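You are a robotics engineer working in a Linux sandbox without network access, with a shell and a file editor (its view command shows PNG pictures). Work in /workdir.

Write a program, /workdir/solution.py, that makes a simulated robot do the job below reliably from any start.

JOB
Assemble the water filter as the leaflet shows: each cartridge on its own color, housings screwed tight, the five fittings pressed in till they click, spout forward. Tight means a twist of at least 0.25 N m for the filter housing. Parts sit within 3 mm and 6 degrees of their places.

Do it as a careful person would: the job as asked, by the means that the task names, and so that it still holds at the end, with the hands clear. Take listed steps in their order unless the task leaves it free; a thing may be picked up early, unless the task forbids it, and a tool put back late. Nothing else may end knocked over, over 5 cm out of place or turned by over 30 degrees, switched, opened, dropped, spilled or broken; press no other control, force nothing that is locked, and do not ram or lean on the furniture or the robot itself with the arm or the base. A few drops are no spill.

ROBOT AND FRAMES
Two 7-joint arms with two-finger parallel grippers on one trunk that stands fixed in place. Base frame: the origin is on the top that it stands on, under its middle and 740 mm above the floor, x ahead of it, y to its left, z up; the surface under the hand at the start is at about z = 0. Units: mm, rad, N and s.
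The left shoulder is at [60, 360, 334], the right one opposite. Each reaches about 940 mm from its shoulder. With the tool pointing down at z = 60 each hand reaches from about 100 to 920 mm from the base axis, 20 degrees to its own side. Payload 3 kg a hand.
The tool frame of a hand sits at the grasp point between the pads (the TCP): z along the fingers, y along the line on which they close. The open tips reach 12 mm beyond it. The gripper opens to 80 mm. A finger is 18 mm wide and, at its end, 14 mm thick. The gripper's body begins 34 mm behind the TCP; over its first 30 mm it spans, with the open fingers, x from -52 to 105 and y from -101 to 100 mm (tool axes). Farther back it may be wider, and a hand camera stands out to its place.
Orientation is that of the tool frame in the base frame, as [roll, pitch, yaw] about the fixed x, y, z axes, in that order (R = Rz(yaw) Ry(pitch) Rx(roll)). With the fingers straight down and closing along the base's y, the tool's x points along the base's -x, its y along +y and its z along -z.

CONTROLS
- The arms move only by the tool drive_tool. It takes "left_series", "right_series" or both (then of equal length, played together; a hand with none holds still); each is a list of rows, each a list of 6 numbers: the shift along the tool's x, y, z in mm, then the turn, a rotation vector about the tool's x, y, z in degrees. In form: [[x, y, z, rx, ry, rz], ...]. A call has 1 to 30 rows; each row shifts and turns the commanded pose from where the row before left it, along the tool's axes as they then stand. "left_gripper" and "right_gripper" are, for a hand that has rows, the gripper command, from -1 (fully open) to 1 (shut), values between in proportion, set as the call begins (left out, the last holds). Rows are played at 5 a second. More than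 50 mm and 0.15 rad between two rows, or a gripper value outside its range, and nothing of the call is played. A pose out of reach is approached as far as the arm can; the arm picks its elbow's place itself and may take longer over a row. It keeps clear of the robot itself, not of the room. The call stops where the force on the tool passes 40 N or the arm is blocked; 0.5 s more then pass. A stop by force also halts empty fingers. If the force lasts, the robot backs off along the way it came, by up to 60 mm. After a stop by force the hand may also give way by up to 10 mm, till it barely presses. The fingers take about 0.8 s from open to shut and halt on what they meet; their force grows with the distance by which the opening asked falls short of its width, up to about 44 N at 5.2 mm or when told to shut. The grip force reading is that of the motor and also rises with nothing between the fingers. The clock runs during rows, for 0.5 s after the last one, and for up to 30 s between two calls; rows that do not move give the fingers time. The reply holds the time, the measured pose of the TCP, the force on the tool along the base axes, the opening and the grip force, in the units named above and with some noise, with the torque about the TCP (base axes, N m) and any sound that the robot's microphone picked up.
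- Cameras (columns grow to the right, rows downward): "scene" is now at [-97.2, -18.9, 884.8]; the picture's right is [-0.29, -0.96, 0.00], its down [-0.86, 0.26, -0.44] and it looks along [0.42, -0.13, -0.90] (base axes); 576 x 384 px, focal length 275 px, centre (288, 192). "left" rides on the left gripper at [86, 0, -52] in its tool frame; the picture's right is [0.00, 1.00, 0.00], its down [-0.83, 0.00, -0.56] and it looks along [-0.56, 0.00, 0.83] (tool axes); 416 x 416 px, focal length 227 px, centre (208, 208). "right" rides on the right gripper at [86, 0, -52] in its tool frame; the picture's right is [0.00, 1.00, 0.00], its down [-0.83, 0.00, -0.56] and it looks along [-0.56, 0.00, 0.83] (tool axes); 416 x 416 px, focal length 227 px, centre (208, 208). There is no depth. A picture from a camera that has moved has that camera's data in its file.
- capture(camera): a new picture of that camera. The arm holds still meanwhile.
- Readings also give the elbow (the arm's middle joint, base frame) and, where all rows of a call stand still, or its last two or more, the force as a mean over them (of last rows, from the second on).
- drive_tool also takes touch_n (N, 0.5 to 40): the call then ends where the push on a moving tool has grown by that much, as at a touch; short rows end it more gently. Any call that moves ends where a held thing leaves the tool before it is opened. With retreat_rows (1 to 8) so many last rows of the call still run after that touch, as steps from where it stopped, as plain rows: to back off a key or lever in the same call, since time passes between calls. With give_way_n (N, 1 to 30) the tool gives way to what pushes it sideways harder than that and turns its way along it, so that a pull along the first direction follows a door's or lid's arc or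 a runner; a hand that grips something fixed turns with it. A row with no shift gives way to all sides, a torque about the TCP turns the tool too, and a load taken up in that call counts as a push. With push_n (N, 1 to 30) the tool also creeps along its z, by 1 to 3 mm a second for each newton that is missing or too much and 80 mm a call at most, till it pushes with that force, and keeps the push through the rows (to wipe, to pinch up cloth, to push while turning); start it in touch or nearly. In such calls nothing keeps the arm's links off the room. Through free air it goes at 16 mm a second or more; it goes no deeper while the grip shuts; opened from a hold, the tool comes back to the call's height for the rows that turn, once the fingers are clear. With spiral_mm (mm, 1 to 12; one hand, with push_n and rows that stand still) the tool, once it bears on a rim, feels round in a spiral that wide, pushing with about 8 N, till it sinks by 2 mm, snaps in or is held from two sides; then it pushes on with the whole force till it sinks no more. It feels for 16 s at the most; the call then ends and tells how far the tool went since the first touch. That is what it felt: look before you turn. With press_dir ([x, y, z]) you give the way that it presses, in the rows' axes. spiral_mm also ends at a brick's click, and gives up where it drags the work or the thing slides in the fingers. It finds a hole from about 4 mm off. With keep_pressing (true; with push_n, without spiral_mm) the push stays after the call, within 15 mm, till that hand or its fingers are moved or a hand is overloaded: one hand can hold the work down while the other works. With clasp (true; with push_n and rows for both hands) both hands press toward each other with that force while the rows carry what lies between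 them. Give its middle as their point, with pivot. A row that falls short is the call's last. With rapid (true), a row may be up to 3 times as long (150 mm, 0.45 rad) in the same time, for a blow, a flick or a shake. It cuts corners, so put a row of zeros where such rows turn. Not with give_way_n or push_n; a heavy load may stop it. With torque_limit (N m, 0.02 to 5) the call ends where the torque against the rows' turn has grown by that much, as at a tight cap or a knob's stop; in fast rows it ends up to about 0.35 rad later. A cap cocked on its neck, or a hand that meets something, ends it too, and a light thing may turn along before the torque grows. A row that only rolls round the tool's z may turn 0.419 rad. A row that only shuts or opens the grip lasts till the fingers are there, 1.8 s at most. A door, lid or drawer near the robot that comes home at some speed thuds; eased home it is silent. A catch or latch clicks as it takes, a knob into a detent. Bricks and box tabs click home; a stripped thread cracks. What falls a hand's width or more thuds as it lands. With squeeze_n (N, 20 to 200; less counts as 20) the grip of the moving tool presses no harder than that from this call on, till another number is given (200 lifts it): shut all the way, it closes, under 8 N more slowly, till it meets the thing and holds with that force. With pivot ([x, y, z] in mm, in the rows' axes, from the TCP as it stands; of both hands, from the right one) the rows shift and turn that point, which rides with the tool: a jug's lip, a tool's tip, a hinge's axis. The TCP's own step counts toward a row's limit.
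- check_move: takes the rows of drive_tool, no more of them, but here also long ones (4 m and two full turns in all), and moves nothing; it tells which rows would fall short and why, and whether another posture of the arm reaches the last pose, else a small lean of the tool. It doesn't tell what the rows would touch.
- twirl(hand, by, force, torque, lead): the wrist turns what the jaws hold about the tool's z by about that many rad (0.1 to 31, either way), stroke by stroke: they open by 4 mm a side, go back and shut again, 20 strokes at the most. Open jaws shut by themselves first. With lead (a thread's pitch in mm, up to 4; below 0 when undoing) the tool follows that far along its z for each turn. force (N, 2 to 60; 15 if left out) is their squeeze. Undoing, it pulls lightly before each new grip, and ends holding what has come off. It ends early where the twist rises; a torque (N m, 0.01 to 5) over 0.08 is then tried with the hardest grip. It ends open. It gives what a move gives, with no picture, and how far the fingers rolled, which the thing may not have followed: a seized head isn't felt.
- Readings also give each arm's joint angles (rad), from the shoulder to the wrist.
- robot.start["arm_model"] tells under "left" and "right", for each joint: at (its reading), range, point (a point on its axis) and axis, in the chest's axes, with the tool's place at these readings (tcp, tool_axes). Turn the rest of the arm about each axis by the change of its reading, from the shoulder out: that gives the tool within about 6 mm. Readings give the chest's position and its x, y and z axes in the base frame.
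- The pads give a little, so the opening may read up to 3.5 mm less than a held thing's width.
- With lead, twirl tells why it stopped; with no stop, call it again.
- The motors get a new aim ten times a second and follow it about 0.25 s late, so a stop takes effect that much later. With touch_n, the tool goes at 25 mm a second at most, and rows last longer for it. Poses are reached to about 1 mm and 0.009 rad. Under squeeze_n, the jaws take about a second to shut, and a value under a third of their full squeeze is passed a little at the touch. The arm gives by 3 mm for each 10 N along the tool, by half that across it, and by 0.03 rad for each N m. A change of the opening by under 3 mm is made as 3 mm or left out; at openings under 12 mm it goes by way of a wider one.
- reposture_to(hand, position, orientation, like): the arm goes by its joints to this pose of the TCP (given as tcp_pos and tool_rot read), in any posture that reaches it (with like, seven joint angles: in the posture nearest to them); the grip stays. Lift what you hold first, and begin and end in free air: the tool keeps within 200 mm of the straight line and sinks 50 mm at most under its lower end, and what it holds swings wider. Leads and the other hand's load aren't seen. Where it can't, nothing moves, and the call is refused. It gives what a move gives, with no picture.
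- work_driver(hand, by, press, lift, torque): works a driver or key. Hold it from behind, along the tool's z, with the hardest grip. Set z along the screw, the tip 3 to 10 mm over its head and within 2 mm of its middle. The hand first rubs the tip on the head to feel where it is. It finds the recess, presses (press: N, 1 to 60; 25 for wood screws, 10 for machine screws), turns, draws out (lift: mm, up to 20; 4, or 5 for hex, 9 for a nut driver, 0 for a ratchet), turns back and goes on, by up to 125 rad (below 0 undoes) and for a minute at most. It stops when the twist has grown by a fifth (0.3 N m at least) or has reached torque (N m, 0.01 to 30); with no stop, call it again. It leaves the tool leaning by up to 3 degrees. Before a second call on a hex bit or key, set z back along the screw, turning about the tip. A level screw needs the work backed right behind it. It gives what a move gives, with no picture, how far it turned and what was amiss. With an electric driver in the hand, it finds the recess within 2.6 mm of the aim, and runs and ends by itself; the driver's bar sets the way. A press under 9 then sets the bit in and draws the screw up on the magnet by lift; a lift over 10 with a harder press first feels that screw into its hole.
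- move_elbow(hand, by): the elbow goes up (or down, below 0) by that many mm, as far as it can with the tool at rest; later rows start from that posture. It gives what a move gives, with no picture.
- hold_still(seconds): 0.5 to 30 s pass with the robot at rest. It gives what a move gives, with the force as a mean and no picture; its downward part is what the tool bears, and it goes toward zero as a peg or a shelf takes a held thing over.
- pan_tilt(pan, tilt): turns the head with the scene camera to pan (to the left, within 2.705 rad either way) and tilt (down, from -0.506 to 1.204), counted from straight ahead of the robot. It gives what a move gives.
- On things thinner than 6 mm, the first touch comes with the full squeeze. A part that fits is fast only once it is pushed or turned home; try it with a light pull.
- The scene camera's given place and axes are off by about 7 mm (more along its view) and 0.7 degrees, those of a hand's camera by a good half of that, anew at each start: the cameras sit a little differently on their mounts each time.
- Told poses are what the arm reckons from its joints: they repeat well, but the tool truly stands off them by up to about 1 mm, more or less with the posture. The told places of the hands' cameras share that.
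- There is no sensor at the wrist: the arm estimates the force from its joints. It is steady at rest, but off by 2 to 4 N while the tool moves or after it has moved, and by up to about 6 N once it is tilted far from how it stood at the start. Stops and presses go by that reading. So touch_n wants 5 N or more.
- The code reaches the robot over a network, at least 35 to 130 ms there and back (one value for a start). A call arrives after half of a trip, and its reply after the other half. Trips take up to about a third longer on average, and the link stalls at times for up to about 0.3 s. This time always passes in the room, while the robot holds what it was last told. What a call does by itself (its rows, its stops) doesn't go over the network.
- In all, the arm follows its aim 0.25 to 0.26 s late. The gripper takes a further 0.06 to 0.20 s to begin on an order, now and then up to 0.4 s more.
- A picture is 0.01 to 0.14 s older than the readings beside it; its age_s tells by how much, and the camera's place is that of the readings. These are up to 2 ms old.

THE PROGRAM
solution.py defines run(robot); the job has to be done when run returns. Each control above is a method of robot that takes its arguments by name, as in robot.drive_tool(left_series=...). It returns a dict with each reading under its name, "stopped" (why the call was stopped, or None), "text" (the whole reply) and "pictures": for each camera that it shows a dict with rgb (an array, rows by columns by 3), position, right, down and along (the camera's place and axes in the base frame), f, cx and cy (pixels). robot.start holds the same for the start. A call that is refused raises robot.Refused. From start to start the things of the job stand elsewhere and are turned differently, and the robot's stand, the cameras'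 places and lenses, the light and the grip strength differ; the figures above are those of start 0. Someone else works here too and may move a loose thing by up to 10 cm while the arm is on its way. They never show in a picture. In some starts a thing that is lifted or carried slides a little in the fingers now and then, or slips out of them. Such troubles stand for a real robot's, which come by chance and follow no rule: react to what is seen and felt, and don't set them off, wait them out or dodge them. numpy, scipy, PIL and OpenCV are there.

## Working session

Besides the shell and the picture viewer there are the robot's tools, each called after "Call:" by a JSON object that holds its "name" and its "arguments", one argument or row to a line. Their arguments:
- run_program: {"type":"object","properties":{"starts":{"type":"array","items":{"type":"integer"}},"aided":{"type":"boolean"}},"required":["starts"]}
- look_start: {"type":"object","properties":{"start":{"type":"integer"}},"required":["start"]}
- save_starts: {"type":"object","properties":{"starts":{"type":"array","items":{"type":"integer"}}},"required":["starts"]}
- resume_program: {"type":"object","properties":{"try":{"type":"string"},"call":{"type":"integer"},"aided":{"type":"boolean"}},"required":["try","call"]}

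Start 0 reads:
time: 0.0
left_tcp_pos: [604.2, -30.7, 274.3]
left_tool_rot: [3.14, -0.002, 3.141]
left_ft_force: [0.0, 0.0, 0.0]
left_wrist_torque: [0.0, 0.0, 0.0]
left_opening: 80.0
left_grasp_force: 0.0
left_joint angles: [0.553, 0.422, 0.082, 1.639, -0.038, 1.084, 0.646]
left_elbow: [229.9, 246.9, 588.9]
right_tcp_pos: [307.7, -458.0, 330.9]
right_tool_rot: [-3.14, 0.0, 3.141]
right_ft_force: [0.0, 0.0, 0.0]
right_wrist_torque: [0.0, 0.0, 0.0]
right_opening: 80.0
right_grasp_force: 0.0
right_joint angles: [0.091, -1.042, -0.41, 2.843, -0.365, 1.319, -0.03]
right_elbow: [-171.0, -414.1, 559.0]
chest position: [0.2, 0.0, 334.1]
chest axes: [[1.0, 0.0, 0.0], [0.0, 1.0, 0.0], [0.0, 0.0, 1.0]]
head pan, tilt: [-0.293, 1.115]
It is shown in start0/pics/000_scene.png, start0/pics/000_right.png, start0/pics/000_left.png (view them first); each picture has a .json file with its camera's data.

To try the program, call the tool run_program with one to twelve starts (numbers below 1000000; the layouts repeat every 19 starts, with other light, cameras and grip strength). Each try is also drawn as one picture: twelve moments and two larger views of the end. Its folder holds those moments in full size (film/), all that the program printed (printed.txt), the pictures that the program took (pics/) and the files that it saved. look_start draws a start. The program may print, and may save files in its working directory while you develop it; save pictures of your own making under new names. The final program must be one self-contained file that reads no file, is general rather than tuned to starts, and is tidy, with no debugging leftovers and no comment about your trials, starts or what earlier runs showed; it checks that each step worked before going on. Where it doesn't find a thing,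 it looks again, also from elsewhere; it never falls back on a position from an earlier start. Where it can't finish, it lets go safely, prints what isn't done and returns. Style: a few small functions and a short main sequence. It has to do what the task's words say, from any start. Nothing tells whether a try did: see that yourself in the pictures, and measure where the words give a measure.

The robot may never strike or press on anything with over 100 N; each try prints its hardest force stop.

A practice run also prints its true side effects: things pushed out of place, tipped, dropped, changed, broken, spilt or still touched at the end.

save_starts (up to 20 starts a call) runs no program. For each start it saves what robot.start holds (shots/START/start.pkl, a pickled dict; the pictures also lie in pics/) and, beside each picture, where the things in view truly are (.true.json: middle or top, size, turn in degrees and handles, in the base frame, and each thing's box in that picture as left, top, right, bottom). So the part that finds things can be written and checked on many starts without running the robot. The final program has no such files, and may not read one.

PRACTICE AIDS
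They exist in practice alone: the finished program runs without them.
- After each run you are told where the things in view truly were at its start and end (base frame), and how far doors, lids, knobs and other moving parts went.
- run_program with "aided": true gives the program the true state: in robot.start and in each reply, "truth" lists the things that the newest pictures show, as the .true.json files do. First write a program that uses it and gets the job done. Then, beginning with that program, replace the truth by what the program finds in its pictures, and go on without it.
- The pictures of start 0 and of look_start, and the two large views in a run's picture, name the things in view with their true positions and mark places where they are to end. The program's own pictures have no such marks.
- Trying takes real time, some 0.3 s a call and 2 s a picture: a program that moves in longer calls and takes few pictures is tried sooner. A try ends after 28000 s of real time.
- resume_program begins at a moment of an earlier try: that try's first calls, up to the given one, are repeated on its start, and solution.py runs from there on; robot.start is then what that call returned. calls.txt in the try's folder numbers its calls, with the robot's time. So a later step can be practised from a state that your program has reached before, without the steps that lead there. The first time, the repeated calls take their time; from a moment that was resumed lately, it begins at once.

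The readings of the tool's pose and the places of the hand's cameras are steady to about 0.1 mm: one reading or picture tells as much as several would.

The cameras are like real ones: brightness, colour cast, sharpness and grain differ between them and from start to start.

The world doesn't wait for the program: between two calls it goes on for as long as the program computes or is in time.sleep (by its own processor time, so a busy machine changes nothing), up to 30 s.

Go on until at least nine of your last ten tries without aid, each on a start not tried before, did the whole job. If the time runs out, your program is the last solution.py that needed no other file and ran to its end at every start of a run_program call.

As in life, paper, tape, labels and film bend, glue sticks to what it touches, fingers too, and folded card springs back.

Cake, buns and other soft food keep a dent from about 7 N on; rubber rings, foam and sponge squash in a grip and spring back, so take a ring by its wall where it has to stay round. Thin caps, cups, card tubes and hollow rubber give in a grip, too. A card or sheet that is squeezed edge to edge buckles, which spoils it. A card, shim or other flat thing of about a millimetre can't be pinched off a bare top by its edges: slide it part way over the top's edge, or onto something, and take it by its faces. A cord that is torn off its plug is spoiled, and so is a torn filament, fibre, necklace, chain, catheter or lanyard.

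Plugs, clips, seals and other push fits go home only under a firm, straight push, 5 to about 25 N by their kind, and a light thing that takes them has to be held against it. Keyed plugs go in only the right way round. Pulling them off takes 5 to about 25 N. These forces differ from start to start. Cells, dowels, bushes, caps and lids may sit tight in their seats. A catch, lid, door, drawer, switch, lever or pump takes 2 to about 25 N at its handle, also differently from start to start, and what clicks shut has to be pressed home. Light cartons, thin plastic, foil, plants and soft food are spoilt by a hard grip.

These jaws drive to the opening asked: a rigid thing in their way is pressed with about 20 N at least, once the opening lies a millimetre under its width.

```bash
cd /workdir; ls -laR . | head -50; cat start0/pics/*.json; nproc; free -g; python3 -V; pip list 2>/dev/null
```

```text
.:
total 16
drwxr-xr-x  4 agent agent 4096 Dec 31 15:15 .
drwxr-xr-x 22 root  root  4096 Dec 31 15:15 ..
drwxr-xr-x  2 agent agent 4096 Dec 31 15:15 pics
drwxr-xr-x  3 agent agent 4096 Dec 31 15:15 start0

./pics:
total 8
drwxr-xr-x 2 agent agent 4096 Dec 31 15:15 .
drwxr-xr-x 4 agent agent 4096 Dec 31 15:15 ..

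./start0:
total 12
drwxr-xr-x 3 agent agent 4096 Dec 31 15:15 .
drwxr-xr-x 4 agent agent 4096 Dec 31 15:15 ..
drwxr-xr-x 2 agent agent 4096 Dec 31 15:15 pics

./start0/pics:
total 864
drwxr-xr-x 2 agent agent   4096 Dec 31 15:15 .
drwxr-xr-x 3 agent agent   4096 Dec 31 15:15 ..
-rw-r--r-- 1 agent agent    190 Jan  1  1970 000_left.json
-rw-r--r-- 1 agent agent 253249 Jan  1  1970 000_left.png
-rw-r--r-- 1 agent agent    195 Jan  1  1970 000_right.json
-rw-r--r-- 1 agent agent 271590 Jan  1  1970 000_right.png
-rw-r--r-- 1 agent agent    195 Jan  1  1970 000_scene.json
-rw-r--r-- 1 agent agent 334957 Jan  1  1970 000_scene.png
{"position": [518.0, -30.6, 327.3], "right": [-0.0009, 1.0, 0.0013], "down": [0.8274, -0.0, 0.5618], "along": [0.5618, 0.0016, -0.8274], "f": 226.6, "cx": 208.0, "cy": 208.0, "age_s": 0.048}{"position": [219.4, -459.0, 382.4], "right": [-0.0008, 1.0, -0.0008], "down": [0.8267, 0.0012, 0.5627], "along": [0.5627, -0.0003, -0.8267], "f": 226.6, "cx": 208.0, "cy": 208.0, "age_s": 0.041}{"position": [-97.2, -18.9, 884.8], "right": [-0.2883, -0.9575, 0.0], "down": [-0.8601, 0.259, -0.4394], "along": [0.4208, -0.1267, -0.8983], "f": 274.7, "cx": 288.0, "cy": 192.0, "age_s": 0.049}2
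               total        used        free      shared  buff/cache   available
Mem:               3           0           3           0           0           3
Swap:              0           0           0
Python 3.13.15
```

View /workdir/start0/pics/000_scene.png

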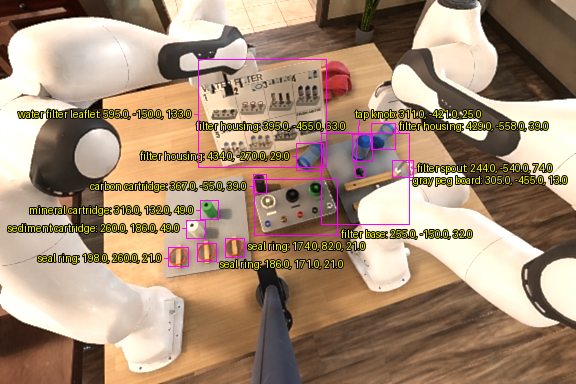

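View /workdir/start0/pics/000_left.png

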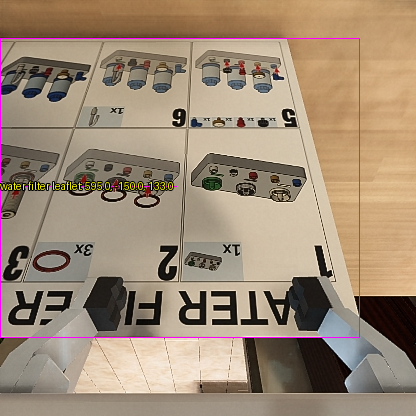

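View /workdir/start0/pics/000_right.png

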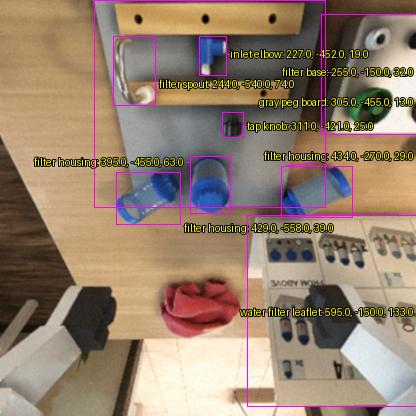

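Call:
{"name": "save_starts", "arguments": {
  "starts": [0,1,2,3,4,5,6,7,8,9,10,11,12,13,14,15,16,17,18]
}}

```text
shots/0: start.pkl, pics/000_scene.true.json, pics/000_right.true.json, pics/000_left.true.json
shots/1: start.pkl, pics/000_scene.true.json, pics/000_right.true.json, pics/000_left.true.json
shots/2: start.pkl, pics/000_scene.true.json, pics/000_right.true.json, pics/000_left.true.json
shots/3: start.pkl, pics/000_scene.true.json, pics/000_right.true.json, pics/000_left.true.json
shots/4: start.pkl, pics/000_scene.true.json, pics/000_right.true.json, pics/000_left.true.json
shots/5: start.pkl, pics/000_scene.true.json, pics/000_right.true.json, pics/000_left.true.json
shots/6: start.pkl, pics/000_scene.true.json, pics/000_right.true.json, pics/000_left.true.json
shots/7: start.pkl, pics/000_scene.true.json, pics/000_right.true.json, pics/000_left.true.json
shots/8: start.pkl, pics/000_scene.true.json, pics/000_right.true.json, pics/000_left.true.json
shots/9: start.pkl, pics/000_scene.true.json, pics/000_right.true.json, pics/000_left.true.json
shots/10: start.pkl, pics/000_scene.true.json, pics/000_right.true.json, pics/000_left.true.json
shots/11: start.pkl, pics/000_scene.true.json, pics/000_right.true.json, pics/000_left.true.json
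shots/12: start.pkl, pics/000_scene.true.json, pics/000_right.true.json, pics/000_left.true.json
shots/13: start.pkl, pics/000_scene.true.json, pics/000_right.true.json, pics/000_left.true.json
shots/14: start.pkl, pics/000_scene.true.json, pics/000_right.true.json, pics/000_left.true.json
shots/15: start.pkl, pics/000_scene.true.json, pics/000_right.true.json, pics/000_left.true.json
shots/16: start.pkl, pics/000_scene.true.json, pics/000_right.true.json, pics/000_left.true.json
shots/17: start.pkl, pics/000_scene.true.json, pics/000_right.true.json, pics/000_left.true.json
shots/18: start.pkl, pics/000_scene.true.json, pics/000_right.true.json, pics/000_left.true.json
```

```bash
cd /workdir; ls -R shots | head -40; cat shots/0/pics/*scene.true.json; python3 -c "
import cv2,scipy,numpy,PIL;print(cv2.__version__,scipy.__version__,numpy.__version__,PIL.__version__)"; python3 -c "import matplotlib; print(matplotlib.__version__)"; python3 -c "import torch"; python3 -c "import sklearn"; which gcc g++ cc
```

```text
shots:
0
1
10
11
12
13
14
15
16
17
18
2
3
4
5
6
7
8
9

shots/0:
pics
start.pkl

shots/0/pics:
000_left.json
000_left.png
000_left.true.json
000_right.json
000_right.png
000_right.true.json
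000_scene.json
000_scene.png
000_scene.true.json

shots/1:
pics
start.pkl

{"time_s": 0.0, "things": [{"name": "seal ring", "centre": [198.0, 260.0, 21.0], "size": [59.0, 58.0, 5.0], "yaw": -98.0, "tilt": 0, "foot_top_z": [18.0, 23.0], "box": [168, 247, 188, 266]}, {"name": "sediment cartridge", "centre": [260.0, 186.0, 49.0], "size": [38.0, 38.0, 78.0], "yaw": 95.0, "tilt": 0, "foot_top_z": [10.0, 88.0], "box": [186, 220, 205, 238]}, {"name": "seal ring", "centre": [186.0, 171.0, 21.0], "size": [59.0, 58.0, 5.0], "yaw": -98.0, "tilt": 0, "foot_top_z": [18.0, 23.0], "box": [197, 243, 216, 261]}, {"name": "carbon cartridge", "centre": [367.0, -55.0, 39.0], "size": [38.0, 38.0, 78.0], "yaw": -110.0, "tilt": 0, "foot_top_z": [0.0, 78.0], "box": [253, 174, 266, 193]}, {"name": "seal ring", "centre": [174.0, 82.0, 21.0], "size": [59.0, 58.0, 5.0], "yaw": -98.0, "tilt": 0, "foot_top_z": [18.0, 23.0], "box": [225, 238, 244, 257]}, {"name": "mineral cartridge", "centre": [316.0, 132.0, 49.0], "size": [38.0, 38.0, 78.0], "yaw": 79.0, "tilt": 0, "foot_top_z": [10.0, 88.0], "box": [200, 200, 218, 219]}, {"name": "filter housing", "centre": [434.0, -270.0, 29.0], "size": [57.0, 57.0, 105.0], "yaw": 34.0, "tilt": 90, "foot_top_z": [-11.0, 68.0], "box": [296, 143, 323, 170]}, {"name": "filter housing", "centre": [395.0, -455.0, 63.0], "size": [57.0, 57.0, 105.0], "yaw": -90.0, "tilt": 0, "foot_top_z": [10.0, 115.0], "box": [352, 134, 372, 161]}, {"name": "filter housing", "centre": [429.0, -558.0, 39.0], "size": [57.0, 57.0, 105.0], "yaw": -146.0, "tilt": 90, "foot_top_z": [-2.0, 79.0], "box": [371, 123, 395, 149]}, {"name": "inlet elbow", "centre": [227.0, -452.0, 19.0], "size": [34.0, 18.0, 41.0], "yaw": -91.0, "tilt": 90, "foot_top_z": [9.0, 28.0]}, {"name": "tap knob", "centre": [311.0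, -421.0, 25.0], "size": [30.0, 30.0, 32.0], "yaw": -89.0, "tilt": 90, "foot_top_z": [6.0, 43.0], "box": [355, 167, 364, 177]}, {"name": "filter spout", "centre": [244.0, -540.0, 74.0], "size": [19.0, 66.0, 122.0], "yaw": -90.0, "tilt": 2, "foot_top_z": [12.0, 136.0], "box": [392, 160, 413, 177]}, {"name": "water filter leaflet", "centre": [595.0, -150.0, 133.0], "size": [420.0, 193.0, 265.0], "yaw": -90.0, "tilt": 0, "foot_top_z": [0.0, 265.0], "box": [198, 59, 326, 167]}, {"name": "gray peg board", "centre": [305.0, -455.0, 13.0], "size": [280.0, 330.0, 26.0], "yaw": -90.0, "tilt": 0, "foot_top_z": [0.0, 26.0], "box": [321, 133, 409, 224]}, {"name": "filter base", "centre": [255.0, -150.0, 32.0], "size": [260.0, 136.0, 63.0], "yaw": -90.0, "tilt": 0, "foot_top_z": [0.0, 63.0], "box": [254, 179, 337, 235]}]}4.12.0 1.16.1 2.3.5 12.3.0Traceback (most recent call last):
  File "<string>", line 1, in <module>
    import matplotlib; print(matplotlib.__version__)
    ^^^^^^^^^^^^^^^^^
ModuleNotFoundError: No module named 'matplotlib'
Traceback (most recent call last):
  File "<string>", line 1, in <module>
    import torch
ModuleNotFoundError: No module named 'torch'
Traceback (most recent call last):
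  File "<string>", line 1, in <module>
    import sklearn
ModuleNotFoundError: No module named 'sklearn'
which: no gcc in (/usr/local/sbin:/usr/local/bin:/usr/sbin:/usr/bin:/sbin:/bin)
which: no g++ in (/usr/local/sbin:/usr/local/bin:/usr/sbin:/usr/bin:/sbin:/bin)
which: no cc in (/usr/local/sbin:/usr/local/bin:/usr/sbin:/usr/bin:/sbin:/bin)
```

```bash
cd /workdir; python3 -c "
import json,pickle
for s in range(19):
    seen={}
    print('---',s)
    for c in ['scene','left','right']:
        for t in json.load(open(f'shots/{s}/pics/000_{c}.true.json'))['things']:
            seen[(t['name'],tuple(t['centre']))]=t
    for k in sorted(seen):
        t=seen[k]; print('  ',t['name'],t['centre'],t['size'],t['yaw'],t['tilt'],t['foot_top_z'],{a:b for a,b in t.items() if a not in ('name','centre','size','yaw','tilt','foot_top_z','box')} or '')
    if s>4: break
d=pickle.load(open('shots/0/start.pkl','rb'))
for k,v in d.items():
    if k!='pictures': print(k,v)
"
mkdir -p v; python3 -c "
import cv2,numpy as np
ims=[cv2.imread(f'shots/{s}/pics/000_scene.png') for s in range(19)]
ims.append(ims[0]*0)
for k in range(2):
    a=ims[k*9:k*9+9]
    cv2.imwrite(f'v/sc{k}.png',np.vstack([np.hstack(a[i*3:i*3+3]) for i in range(3)]))
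cv2.imwrite('v/s0.png',cv2.resize(ims[0][40:300,140:440],None,fx=4,fy=4,interpolation=cv2.INTER_CUBIC))
"
```

```text
--- 0
   carbon cartridge [367.0, -55.0, 39.0] [38.0, 38.0, 78.0] -110.0 0 [0.0, 78.0] 
   filter base [255.0, -150.0, 32.0] [260.0, 136.0, 63.0] -90.0 0 [0.0, 63.0] 
   filter housing [395.0, -455.0, 63.0] [57.0, 57.0, 105.0] -90.0 0 [10.0, 115.0] 
   filter housing [429.0, -558.0, 39.0] [57.0, 57.0, 105.0] -146.0 90 [-2.0, 79.0] 
   filter housing [434.0, -270.0, 29.0] [57.0, 57.0, 105.0] 34.0 90 [-11.0, 68.0] 
   filter spout [244.0, -540.0, 74.0] [19.0, 66.0, 122.0] -90.0 2 [12.0, 136.0] 
   gray peg board [305.0, -455.0, 13.0] [280.0, 330.0, 26.0] -90.0 0 [0.0, 26.0] 
   inlet elbow [227.0, -452.0, 19.0] [34.0, 18.0, 41.0] -91.0 90 [9.0, 28.0] 
   mineral cartridge [316.0, 132.0, 49.0] [38.0, 38.0, 78.0] 79.0 0 [10.0, 88.0] 
   seal ring [174.0, 82.0, 21.0] [59.0, 58.0, 5.0] -98.0 0 [18.0, 23.0] 
   seal ring [186.0, 171.0, 21.0] [59.0, 58.0, 5.0] -98.0 0 [18.0, 23.0] 
   seal ring [198.0, 260.0, 21.0] [59.0, 58.0, 5.0] -98.0 0 [18.0, 23.0] 
   sediment cartridge [260.0, 186.0, 49.0] [38.0, 38.0, 78.0] 95.0 0 [10.0, 88.0] 
   tap knob [311.0, -421.0, 25.0] [30.0, 30.0, 32.0] -89.0 90 [6.0, 43.0] 
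   water filter leaflet [595.0, -150.0, 133.0] [420.0, 193.0, 265.0] -90.0 0 [0.0, 265.0] 
--- 1
   carbon cartridge [490.0, 173.0, 39.0] [38.0, 38.0, 78.0] 129.0 0 [0.0, 78.0] 
   filter housing [415.0, 35.0, 29.0] [57.0, 57.0, 105.0] 164.0 90 [-4.0, 61.0] 
   filter housing [442.0, -314.0, 33.0] [57.0, 57.0, 105.0] -80.0 99 [-9.0, 75.0] 
   filter housing [518.0, -129.0, 37.0] [57.0, 57.0, 105.0] -88.0 89 [2.0, 73.0] 
   filter spout [294.0, -240.0, 74.0] [19.0, 66.0, 122.0] -90.0 2 [12.0, 136.0] 
   flush stopper [334.0, -324.0, 9.0] [22.0, 22.0, 32.0] -133.0 83 [-8.0, 27.0] 
   gray peg board [355.0, -155.0, 13.0] [280.0, 330.0, 26.0] -90.0 0 [0.0, 26.0] 
   gray rib board [349.0, 502.0, 9.0] [280.0, 330.0, 18.0] -86.0 0 [0.0, 18.0] 
   inlet elbow [220.0, -291.0, 19.0] [34.0, 18.0, 41.0] 166.0 90 [9.0, 28.0] 
   mineral cartridge [344.0, 480.0, 49.0] [38.0, 38.0, 78.0] 50.0 0 [10.0, 88.0] 
   pressure gauge [177.0, -41.0, 18.0] [38.0, 38.0, 35.0] -128.0 0 [0.0, 35.0] Traceback (most recent call last):
  File "<string>", line 10, in <module>
    t=seen[k]; print('  ',t['name'],t['centre'],t['size'],t['yaw'],t['tilt'],t['foot_top_z'],{a:b for a,b in t.items() if a not in ('name','centre','size','yaw','tilt','foot_top_z','box')} or '')
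                                                ~^^^^^^^^
KeyError: 'size'
```

View /workdir/v/s0.png

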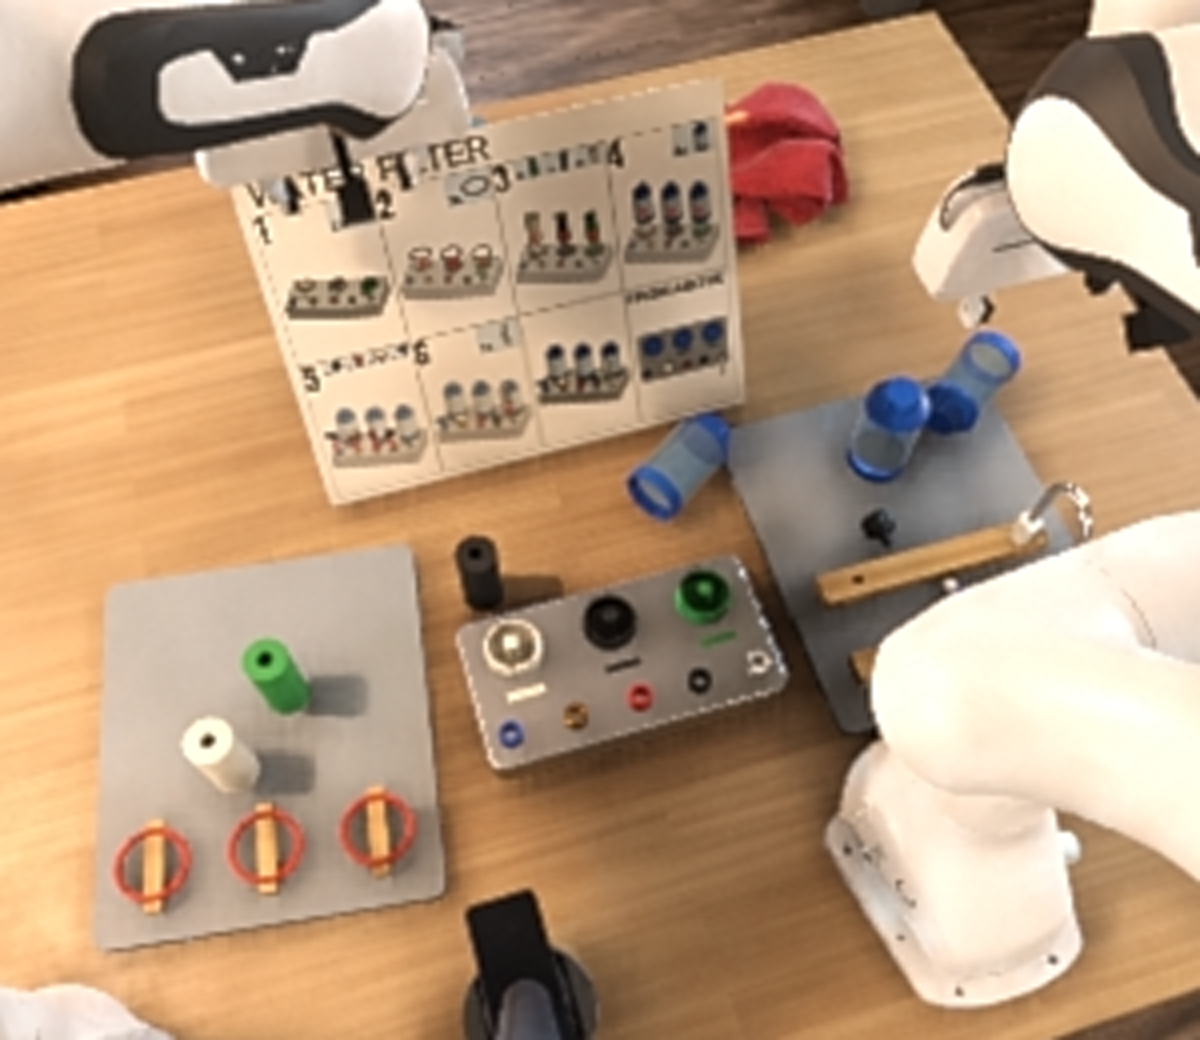

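View /workdir/v/sc0.png

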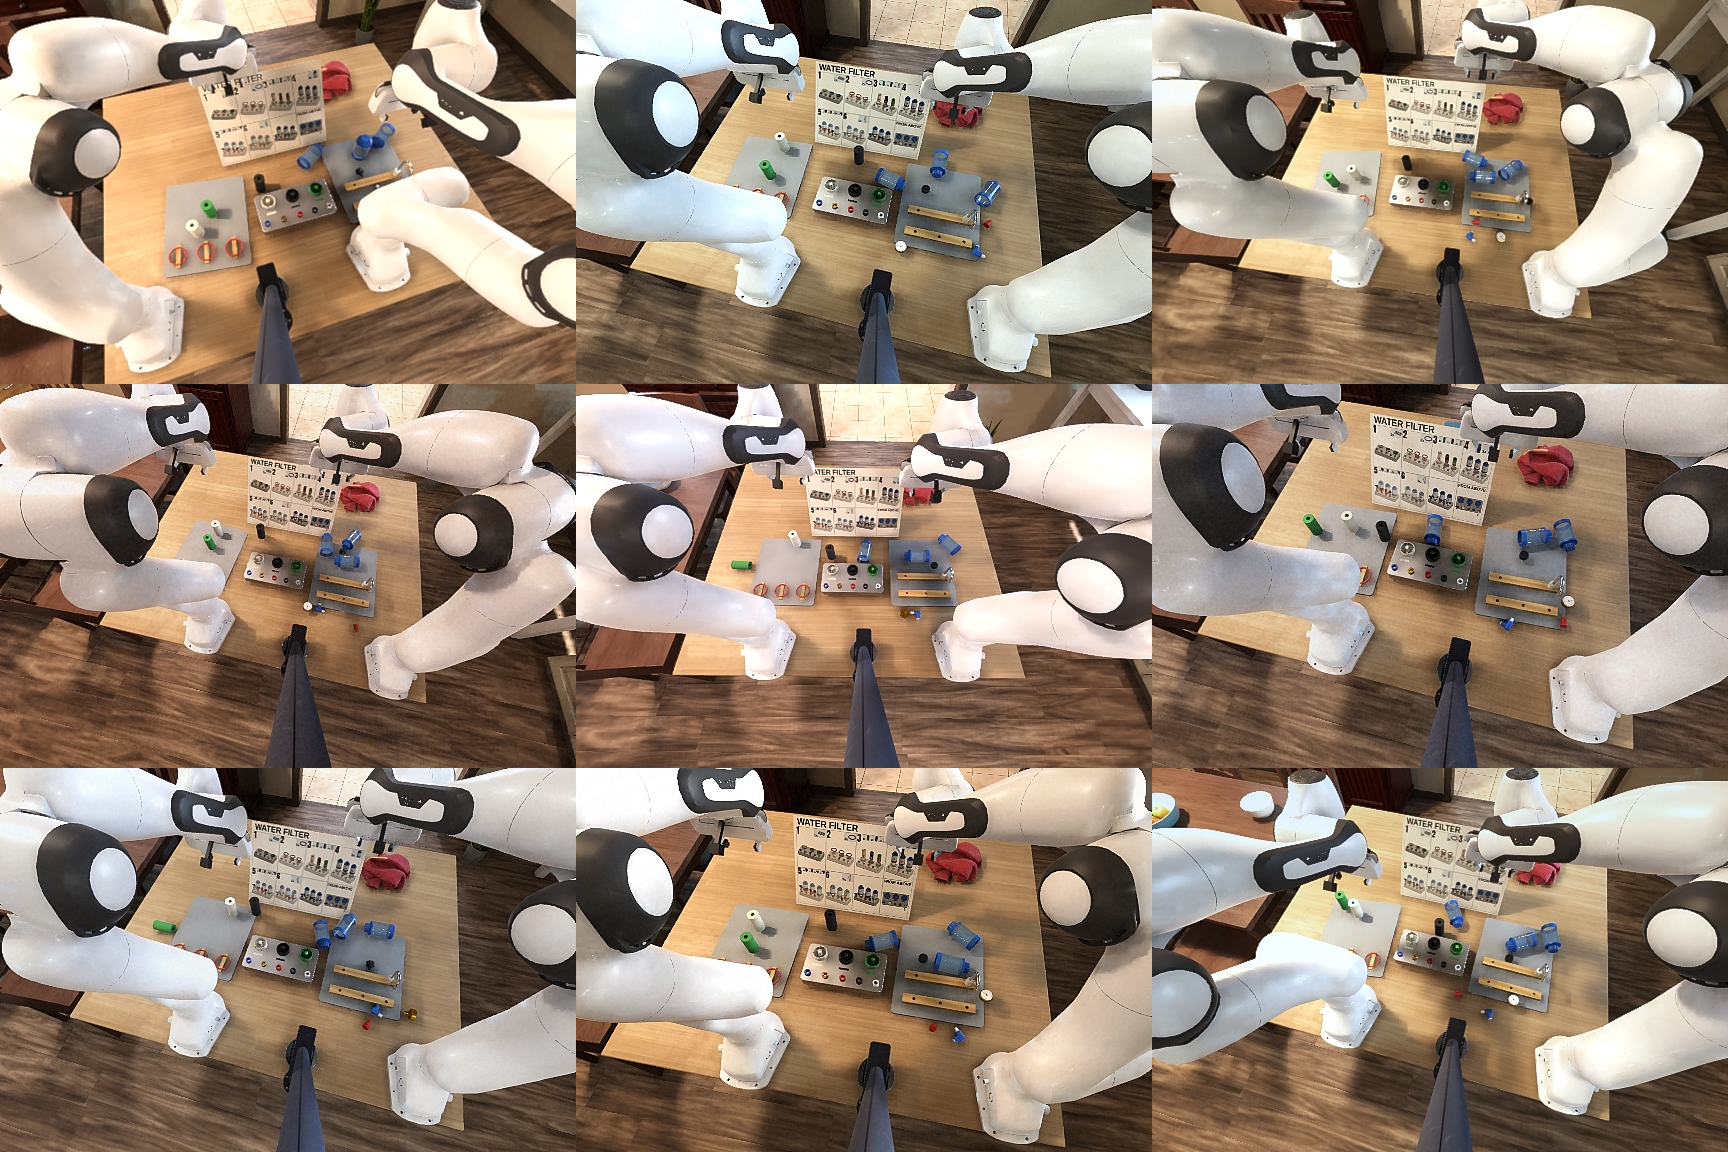

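```bash
cd /workdir; python3 -c "
import json,pickle
for s in range(19):
    seen={}
    print('---',s)
    for c in ['scene','left','right']:
        for t in json.load(open(f'shots/{s}/pics/000_{c}.true.json'))['things']:
            k=(t['name'],tuple(t.get('centre',())))
            if k not in seen or 'size' in t: seen[k]=t
    for k in sorted(seen):
        t=seen[k]; print('  ',t['name'],[int(v) for v in t.get('centre',[])],t.get('yaw'),t.get('tilt'),{a:b for a,b in t.items() if a not in ('name','centre','size','yaw','tilt','foot_top_z','box')} or '')
" > v/all.txt; cat v/all.txt
```

```text
--- 0
   carbon cartridge [367, -55, 39] -110.0 0 
   filter base [255, -150, 32] -90.0 0 
   filter housing [395, -455, 63] -90.0 0 
   filter housing [429, -558, 39] -146.0 90 
   filter housing [434, -270, 29] 34.0 90 
   filter spout [244, -540, 74] -90.0 2 
   gray peg board [305, -455, 13] -90.0 0 
   inlet elbow [227, -452, 19] -91.0 90 
   mineral cartridge [316, 132, 49] 79.0 0 
   seal ring [174, 82, 21] -98.0 0 
   seal ring [186, 171, 21] -98.0 0 
   seal ring [198, 260, 21] -98.0 0 
   sediment cartridge [260, 186, 49] 95.0 0 
   tap knob [311, -421, 25] -89.0 90 
   water filter leaflet [595, -150, 133] -90.0 0 
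--- 1
   carbon cartridge [490, 173, 39] 129.0 0 
   filter housing [415, 35, 29] 164.0 90 
   filter housing [442, -314, 33] -80.0 99 
   filter housing [518, -129, 37] -88.0 89 
   filter spout [294, -240, 74] -90.0 2 
   flush stopper [334, -324, 9] -133.0 83 
   gray peg board [355, -155, 13] -90.0 0 
   gray rib board [349, 502, 9] -86.0 0 
   inlet elbow [220, -291, 19] 166.0 90 
   mineral cartridge [344, 480, 49] 50.0 0 
   pressure gauge [177, -41, 18] -128.0 0 
   red t-shirt [852, -188, 22] None None {'corners': [[747.0, -116.0, 15.0], [770.0, -265.0, 2.0], [932.0, -247.0, 10.0], [859.0, -73.0, 20.0]], 'top_z': 70.0, 'own_corners': [[801.0, -195.0, 5.0], [820.0, -186.0, 2.0], [890.0, -245.0, 1.0], [768.0, -110.0, 1.0]], 'lies_open': 0.23, 'neck': [900.0, -144.0, 2.0]}
   seal ring [251, 405, 21] -86.0 0 
   sediment cartridge [475, 475, 49] 33.0 0 
   tap knob [404, -94, 26] 40.0 0 
   water filter leaflet [639, 161, 133] -89.0 0 
--- 2
   carbon cartridge [435, 241, 39] 82.0 0 
   filter housing [408, -95, 39] -178.0 90 
   filter housing [462, -219, 39] -135.0 90 
   filter housing [494, -60, 38] -19.0 90 
   filter spout [300, -250, 74] -90.0 2 
   flush stopper [206, -81, 20] 127.0 82 
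   folded blue t-shirt [884, 175, 31] 91.0 0 
   folded blue t-shirt [885, 184, 10] 89.0 0 
   gray rib board [326, 499, 9] -82.0 0 
   inlet elbow [149, -72, 9] 148.0 90 
   mineral cartridge [306, 541, 49] 50.0 0 
   pressure gauge [155, -180, 18] -1.0 0 
   red t-shirt [852, -188, 22] None None {'corners': [[747.0, -116.0, 15.0], [771.0, -264.0, 2.0], [932.0, -246.0, 10.0], [859.0, -73.0, 20.0]], 'top_z': 70.0, 'own_corners': [[801.0, -194.0, 5.0], [820.0, -186.0, 2.0], [890.0, -245.0, 1.0], [768.0, -109.0, 1.0]], 'lies_open': 0.23, 'neck': [900.0, -143.0, 2.0]}
   sediment cartridge [350, 454, 49] -162.0 0 
   tap knob [319, -293, 26] 42.0 0 
   water filter leaflet [645, 150, 133] -90.0 0 
--- 3
   carbon cartridge [488, 269, 39] 43.0 0 
   filter base [305, 150, 32] -90.0 0 
   filter housing [417, -149, 39] 9.0 90 
   filter housing [489, -49, 38] -80.0 90 
   filter housing [534, -159, 35] 38.0 82 
   filter spout [294, -240, 74] -90.0 2 
   flush stopper [132, -227, 10] 120.0 82 
   gray peg board [355, -155, 13] -90.0 0 
   gray rib board [338, 486, 9] -94.0 0 
   inlet elbow [181, -72, 14] 171.0 90 
   mineral cartridge [369, 479, 49] 178.0 0 
   pressure gauge [172, -17, 18] -58.0 0 
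   red t-shirt [852, -188, 22] None None {'corners': [[747.0, -116.0, 15.0], [771.0, -264.0, 2.0], [932.0, -246.0, 10.0], [859.0, -73.0, 20.0]], 'top_z': 70.0, 'own_corners': [[801.0, -194.0, 5.0], [820.0, -186.0, 2.0], [890.0, -245.0, 1.0], [768.0, -109.0, 1.0]], 'lies_open': 0.23, 'neck': [900.0, -143.0, 2.0]}
   sediment cartridge [451, 472, 49] -171.0 0 
   tap knob [467, -130, 25] -91.0 90 
   water filter leaflet [645, 150, 133] -90.0 0 
--- 4
   carbon cartridge [427, 152, 39] -134.0 0 
   filter housing [415, -233, 39] 0.0 90 
   filter housing [444, -3, 29] -9.0 90 
   filter housing [483, -389, 38] -54.0 89 
   filter spout [294, -340, 74] -90.0 2 
   gray peg board [355, -255, 13] -90.0 0 
   gray rib board [352, 346, 9] -91.0 0 
   inlet elbow [152, -212, 9] -4.0 90 
   mineral cartridge [367, 546, 18] -2.0 90 
   pressure gauge [158, -167, 18] -127.0 180 
   seal ring [246, 257, 21] -91.0 0 
   seal ring [247, 347, 21] -91.0 0 
   seal ring [248, 437, 21] -91.0 0 
   sediment cartridge [490, 319, 49] 23.0 0 
   tap knob [371, -310, 26] 133.0 0 
   water filter leaflet [638, 44, 133] -90.0 0 
--- 5
   carbon cartridge [380, 335, 49] 140.0 0 
   filter base [305, 150, 32] -90.0 0 
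   filter housing [435, 173, 29] -173.0 90 
   filter housing [489, -171, 39] -159.0 90 
   filter housing [516, -273, 38] -67.0 89 
   filter spout [296, -242, 74] -87.0 2 
   flush stopper [218, -292, 20] -31.0 82 
   gray peg board [353, -154, 13] -87.0 0 
   gray rib board [320, 456, 9] -87.0 0 
   inlet elbow [177, -126, 11] -109.0 101 
   mineral cartridge [349, 581, 49] -20.0 0 
   pressure gauge [277, -293, 28] 64.0 0 
   seal ring [219, 361, 21] -87.0 0 
   sediment cartridge [390, 460, 49] 41.0 0 
   tap knob [410, -143, 26] -124.0 0 
   water filter leaflet [611, 224, 133] -91.0 0 
--- 6
   carbon cartridge [492, 307, 49] -170.0 0 
   filter base [305, 150, 32] -90.0 0 
   filter housing [441, 23, 29] -160.0 90 
   filter housing [503, -55, 38] 69.0 91 
   filter housing [516, -180, 39] -178.0 90 
   filter spout [294, -240, 74] -90.0 2 
   flush stopper [152, -192, 10] 55.0 82 
   gray rib board [345, 445, 9] -91.0 0 
   inlet elbow [203, -218, 19] 152.0 90 
   mineral cartridge [327, 635, 18] 180.0 90 
   pressure gauge [221, -320, 19] 178.0 90 
   seal ring [239, 356, 21] -91.0 0 
   seal ring [240, 446, 21] -91.0 0 
   sediment cartridge [464, 396, 49] 41.0 0 
   tap knob [361, -170, 25] -90.0 90 
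   water filter leaflet [645, 150, 133] -90.0 0 
--- 7
   carbon cartridge [471, 232, 39] -67.0 0 
   filter housing [371, -186, 39] -6.0 90 
   filter housing [422, 50, 29] 116.0 90 
   filter housing [491, -216, 39] -36.0 90 
   filter spout [294, -240, 74] -90.0 2 
   flush stopper [165, -147, 16] 146.0 180 
   gray peg board [355, -155, 13] -90.0 0 
   gray rib board [345, 466, 9] -91.0 0 
   inlet elbow [155, -216, 9] -56.0 90 
   mineral cartridge [332, 473, 49] 78.0 0 
   pressure gauge [282, -292, 28] -171.0 0 
   red t-shirt [852, -188, 22] None None {'corners': [[747.0, -116.0, 15.0], [770.0, -265.0, 2.0], [932.0, -247.0, 10.0], [859.0, -73.0, 20.0]], 'top_z': 70.0, 'own_corners': [[801.0, -195.0, 5.0], [820.0, -186.0, 2.0], [890.0, -245.0, 1.0], [768.0, -110.0, 1.0]], 'lies_open': 0.23, 'neck': [900.0, -144.0, 2.0]}
   seal ring [238, 378, 21] -91.0 0 
   sediment cartridge [419, 483, 49] 28.0 0 
   tap knob [381, -95, 26] -152.0 0 
   water filter leaflet [641, 175, 133] -91.0 0 
--- 8
   carbon cartridge [411, 150, 39] 96.0 0 
   filter housing [425, -159, 39] 32.0 90 
   filter housing [471, -271, 39] -75.0 90 
   filter housing [490, 109, 29] 119.0 90 
   filter spout [297, -236, 74] -91.0 2 
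   flush stopper [178, 18, 10] -155.0 82 
   gray rib board [317, 458, 9] -84.0 0 
   inlet elbow [135, -92, 9] 15.0 90 
   mineral cartridge [426, 556, 49] -22.0 0 
   pressure gauge [197, -166, 28] 165.0 0 
   seal ring [203, 536, 21] -84.0 0 
   seal ring [212, 446, 21] -84.0 0 
   seal ring [222, 357, 21] -84.0 0 
   sediment cartridge [404, 490, 49] -102.0 0 
   tap knob [352, -130, 26] -147.0 0 
   water filter leaflet [645, 150, 133] -90.0 0 
--- 9
   carbon cartridge [474, 260, 39] -30.0 0 
   filter base [305, 150, 32] -90.0 0 
   filter housing [397, -153, 39] -125.0 90 
   filter housing [416, 99, 29] 91.0 90 
   filter housing [503, -261, 38] 134.0 89 
   filter spout [294, -240, 74] -90.0 2 
   flush stopper [169, -118, 10] 115.0 82 
   gray peg board [355, -155, 13] -90.0 0 
   gray rib board [310, 465, 9] -90.0 0 
   inlet elbow [179, -238, 13] 110.0 64 
   mineral cartridge [329, 516, 49] -139.0 0 
   pressure gauge [299, -312, 13] -6.0 55 
   red t-shirt [852, -188, 22] None None {'corners': [[747.0, -116.0, 15.0], [770.0, -265.0, 2.0], [932.0, -247.0, 10.0], [859.0, -73.0, 20.0]], 'top_z': 70.0, 'own_corners': [[801.0, -195.0, 5.0], [820.0, -186.0, 2.0], [890.0, -245.0, 1.0], [768.0, -110.0, 1.0]], 'lies_open': 0.23, 'neck': [900.0, -144.0, 2.0]}
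   sediment cartridge [415, 504, 49] 43.0 0 
   tap knob [356, -293, 26] -23.0 0 
   water filter leaflet [637, 121, 133] -91.0 0 
--- 10
   carbon cartridge [476, 233, 39] -179.0 0 
   filter base [305, 150, 32] -90.0 0 
   filter housing [430, -183, 39] -33.0 90 
   filter housing [479, -279, 38] 38.0 89 
   filter housing [506, 49, 29] -86.0 90 
   filter spout [294, -240, 74] -90.0 2 
   flush stopper [157, -234, 9] 177.0 83 
   gray peg board [355, -155, 13] -90.0 0 
   gray rib board [317, 490, 9] -81.0 0 
   inlet elbow [161, -162, 9] -63.0 90 
   mineral cartridge [352, 525, 49] 168.0 0 
   pressure gauge [260, -304, 18] 66.0 0 
   sediment cartridge [464, 478, 49] 161.0 0 
   tap knob [325, -279, 26] 86.0 0 
   water filter leaflet [645, 150, 133] -90.0 0 
--- 11
   carbon cartridge [432, -109, 39] -2.0 0 
   filter housing [377, -245, 63] -164.0 0 
   filter housing [399, -328, 39] 171.0 90 
   filter housing [432, -417, 39] 120.0 90 
   filter spout [299, -422, 74] -90.0 2 
   gray peg board [360, -338, 13] -90.0 0 
   inlet elbow [152, -215, 9] -66.0 90 
   mineral cartridge [324, 390, 49] -147.0 0 
   pressure gauge [225, -244, 28] 149.0 0 
   red t-shirt [852, -388, 22] None None {'corners': [[747.0, -316.0, 15.0], [770.0, -465.0, 2.0], [932.0, -447.0, 10.0], [859.0, -273.0, 20.0]], 'top_z': 70.0, 'own_corners': [[801.0, -395.0, 5.0], [820.0, -386.0, 2.0], [890.0, -445.0, 1.0], [768.0, -310.0, 1.0]], 'lies_open': 0.23, 'neck': [900.0, -344.0, 2.0]}
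   seal ring [251, 174, 21] -91.0 0 
   seal ring [253, 264, 21] -91.0 0 
   seal ring [255, 354, 21] -91.0 0 
   sediment cartridge [397, 236, 49] 87.0 0 
   tap knob [516, -413, 26] 126.0 0 
   water filter leaflet [645, -50, 133] -90.0 0 
--- 12
   carbon cartridge [426, 270, 18] 178.0 90 
   filter base [305, 150, 32] -90.0 0 
   filter housing [394, -159, 38] -109.0 90 
   filter housing [397, -83, 39] -79.0 90 
   filter housing [470, -244, 38] -154.0 90 
   filter spout [297, -243, 74] -88.0 2 
   flush stopper [185, -285, 13] -129.0 99 
   gray peg board [355, -156, 13] -88.0 0 
   gray rib board [312, 475, 9] -91.0 0 
   inlet elbow [177, -51, 14] 169.0 90 
   mineral cartridge [456, 438, 49] 141.0 0 
   pressure gauge [205, -138, 28] -70.0 0 
   red t-shirt [852, -188, 22] None None {'corners': [[747.0, -116.0, 15.0], [771.0, -264.0, 2.0], [932.0, -246.0, 10.0], [859.0, -73.0, 20.0]], 'top_z': 70.0, 'own_corners': [[801.0, -194.0, 5.0], [820.0, -186.0, 2.0], [890.0, -245.0, 1.0], [768.0, -109.0, 1.0]], 'lies_open': 0.23, 'neck': [900.0, -143.0, 2.0]}
   sediment cartridge [362, 475, 49] -8.0 0 
   tap knob [371, -257, 26] 129.0 0 
   water filter leaflet [645, 150, 133] -90.0 0 
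--- 13
   carbon cartridge [333, 259, 49] 142.0 0 
   filter housing [453, 0, 29] -44.0 90 
   filter housing [479, -214, 39] 155.0 90 
   filter housing [493, -346, 39] 124.0 90 
   filter spout [294, -340, 74] -90.0 2 
   flush stopper [150, -247, 9] 157.0 83 
   gray peg board [355, -255, 13] -90.0 0 
   inlet elbow [205, -302, 19] -91.0 90 
   mineral cartridge [464, 369, 49] -173.0 0 
   pressure gauge [232, -402, 18] -153.0 0 
   seal ring [252, 433, 21] -87.0 0 
   seal ring [256, 343, 21] -87.0 0 
   seal ring [260, 253, 21] -87.0 0 
   sediment cartridge [439, 464, 49] 144.0 0 
   tap knob [366, -248, 26] -150.0 0 
   water filter leaflet [645, 50, 133] -90.0 0 
--- 14
   carbon cartridge [495, 127, 39] -38.0 0 
   filter housing [404, -310, 39] 15.0 90 
   filter housing [433, 0, 29] 173.0 90 
   filter housing [435, -192, 39] -4.0 90 
   filter spout [294, -330, 74] -88.0 2 
   flush stopper [252, -430, 9] -10.0 83 
   inlet elbow [186, -160, 19] 118.0 90 
   mineral cartridge [340, 489, 49] 110.0 0 
   pressure gauge [166, -241, 18] 117.0 0 
   red t-shirt [852, -288, 22] None None {'corners': [[747.0, -216.0, 15.0], [770.0, -365.0, 2.0], [932.0, -347.0, 10.0], [859.0, -173.0, 20.0]], 'top_z': 70.0, 'own_corners': [[801.0, -295.0, 5.0], [820.0, -286.0, 2.0], [890.0, -345.0, 1.0], [768.0, -210.0, 1.0]], 'lies_open': 0.23, 'neck': [900.0, -244.0, 2.0]}
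   seal ring [240, 277, 21] -95.0 0 
   seal ring [248, 367, 21] -95.0 0 
   seal ring [256, 456, 21] -95.0 0 
   sediment cartridge [488, 276, 49] 7.0 0 
   tap knob [580, -324, 16] -161.0 180 
   water filter leaflet [645, 50, 133] -90.0 0 
--- 15
   carbon cartridge [503, -185, 39] -62.0 0 
   filter housing [397, -414, 39] 136.0 90 
   filter housing [473, -512, 39] 142.0 90 
   filter housing [492, -251, 35] 146.0 102 
   filter spout [294, -490, 74] -90.0 2 
   flush stopper [265, -434, 19] -125.0 82 
   gray peg board [355, -405, 13] -90.0 0 
   inlet elbow [287, -566, 12] -130.0 90 
   mineral cartridge [446, 155, 49] -82.0 0 
   pressure gauge [293, -371, 28] -120.0 0 
   seal ring [212, 125, 21] -92.0 0 
   seal ring [214, 215, 21] -92.0 0 
   seal ring [217, 305, 21] -92.0 0 
   sediment cartridge [309, 349, 49] -36.0 0 
   tap knob [309, -276, 26] 134.0 0 
   water filter leaflet [645, -100, 133] -90.0 0 
--- 16
   carbon cartridge [421, -142, 39] 130.0 0 
   filter base [305, -150, 32] -90.0 0 
   filter housing [451, -325, 38] -112.0 90 
   filter housing [453, -402, 38] 131.0 90 
   filter housing [523, -536, 37] -108.0 88 
   filter spout [294, -540, 74] -90.0 2 
   gray peg board [355, -455, 13] -90.0 0 
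   gray rib board [345, 142, 9] -88.0 0 
   mineral cartridge [423, 273, 49] 99.0 0 
   pressure gauge [276, -448, 28] -94.0 0 
   seal ring [237, 229, 21] -88.0 0 
   seal ring [240, 139, 21] -88.0 0 
   seal ring [243, 49, 21] -88.0 0 
   sediment cartridge [302, 327, 18] 7.0 90 
   tap knob [361, -446, 26] 27.0 0 
   water filter leaflet [639, -94, 133] -90.0 0 
--- 17
   carbon cartridge [394, 49, 49] -111.0 0 
   filter base [305, -150, 32] -90.0 0 
   filter housing [418, -461, 39] 154.0 90 
   filter housing [434, -599, 37] -122.0 109 
   filter housing [473, -136, 29] 68.0 90 
   filter spout [294, -540, 74] -90.0 2 
   flush stopper [295, -402, 19] -30.0 83 
   gray peg board [355, -455, 13] -90.0 0 
   mineral cartridge [321, 275, 49] 90.0 0 
   seal ring [252, 56, 21] -91.0 0 
   seal ring [254, 146, 21] -91.0 0 
   seal ring [256, 236, 21] -91.0 0 
   sediment cartridge [457, 148, 49] -2.0 0 
   tap knob [372, -660, 16] 110.0 180 
   water filter leaflet [645, -150, 133] -90.0 0 
--- 18
   carbon cartridge [418, 178, 39] -35.0 0 
   filter housing [372, -181, 39] 1.0 90 
   filter housing [445, -44, 29] -122.0 90 
   filter housing [467, -242, 39] 36.0 90 
   filter spout [294, -340, 74] -90.0 2 
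   flush stopper [288, -438, 9] 106.0 83 
   gray peg board [355, -255, 13] -90.0 0 
   inlet elbow [270, -133, 19] -129.0 90 
   mineral cartridge [424, 488, 49] -101.0 0 
   pressure gauge [147, -166, 18] 35.0 0 
   seal ring [235, 322, 21] -95.0 0 
   seal ring [243, 412, 21] -95.0 0 
   seal ring [251, 502, 21] -95.0 0 
   sediment cartridge [398, 402, 49] 22.0 0 
   tap knob [343, -254, 26] -43.0 0 
   water filter leaflet [645, 50, 133] -90.0 0 
```

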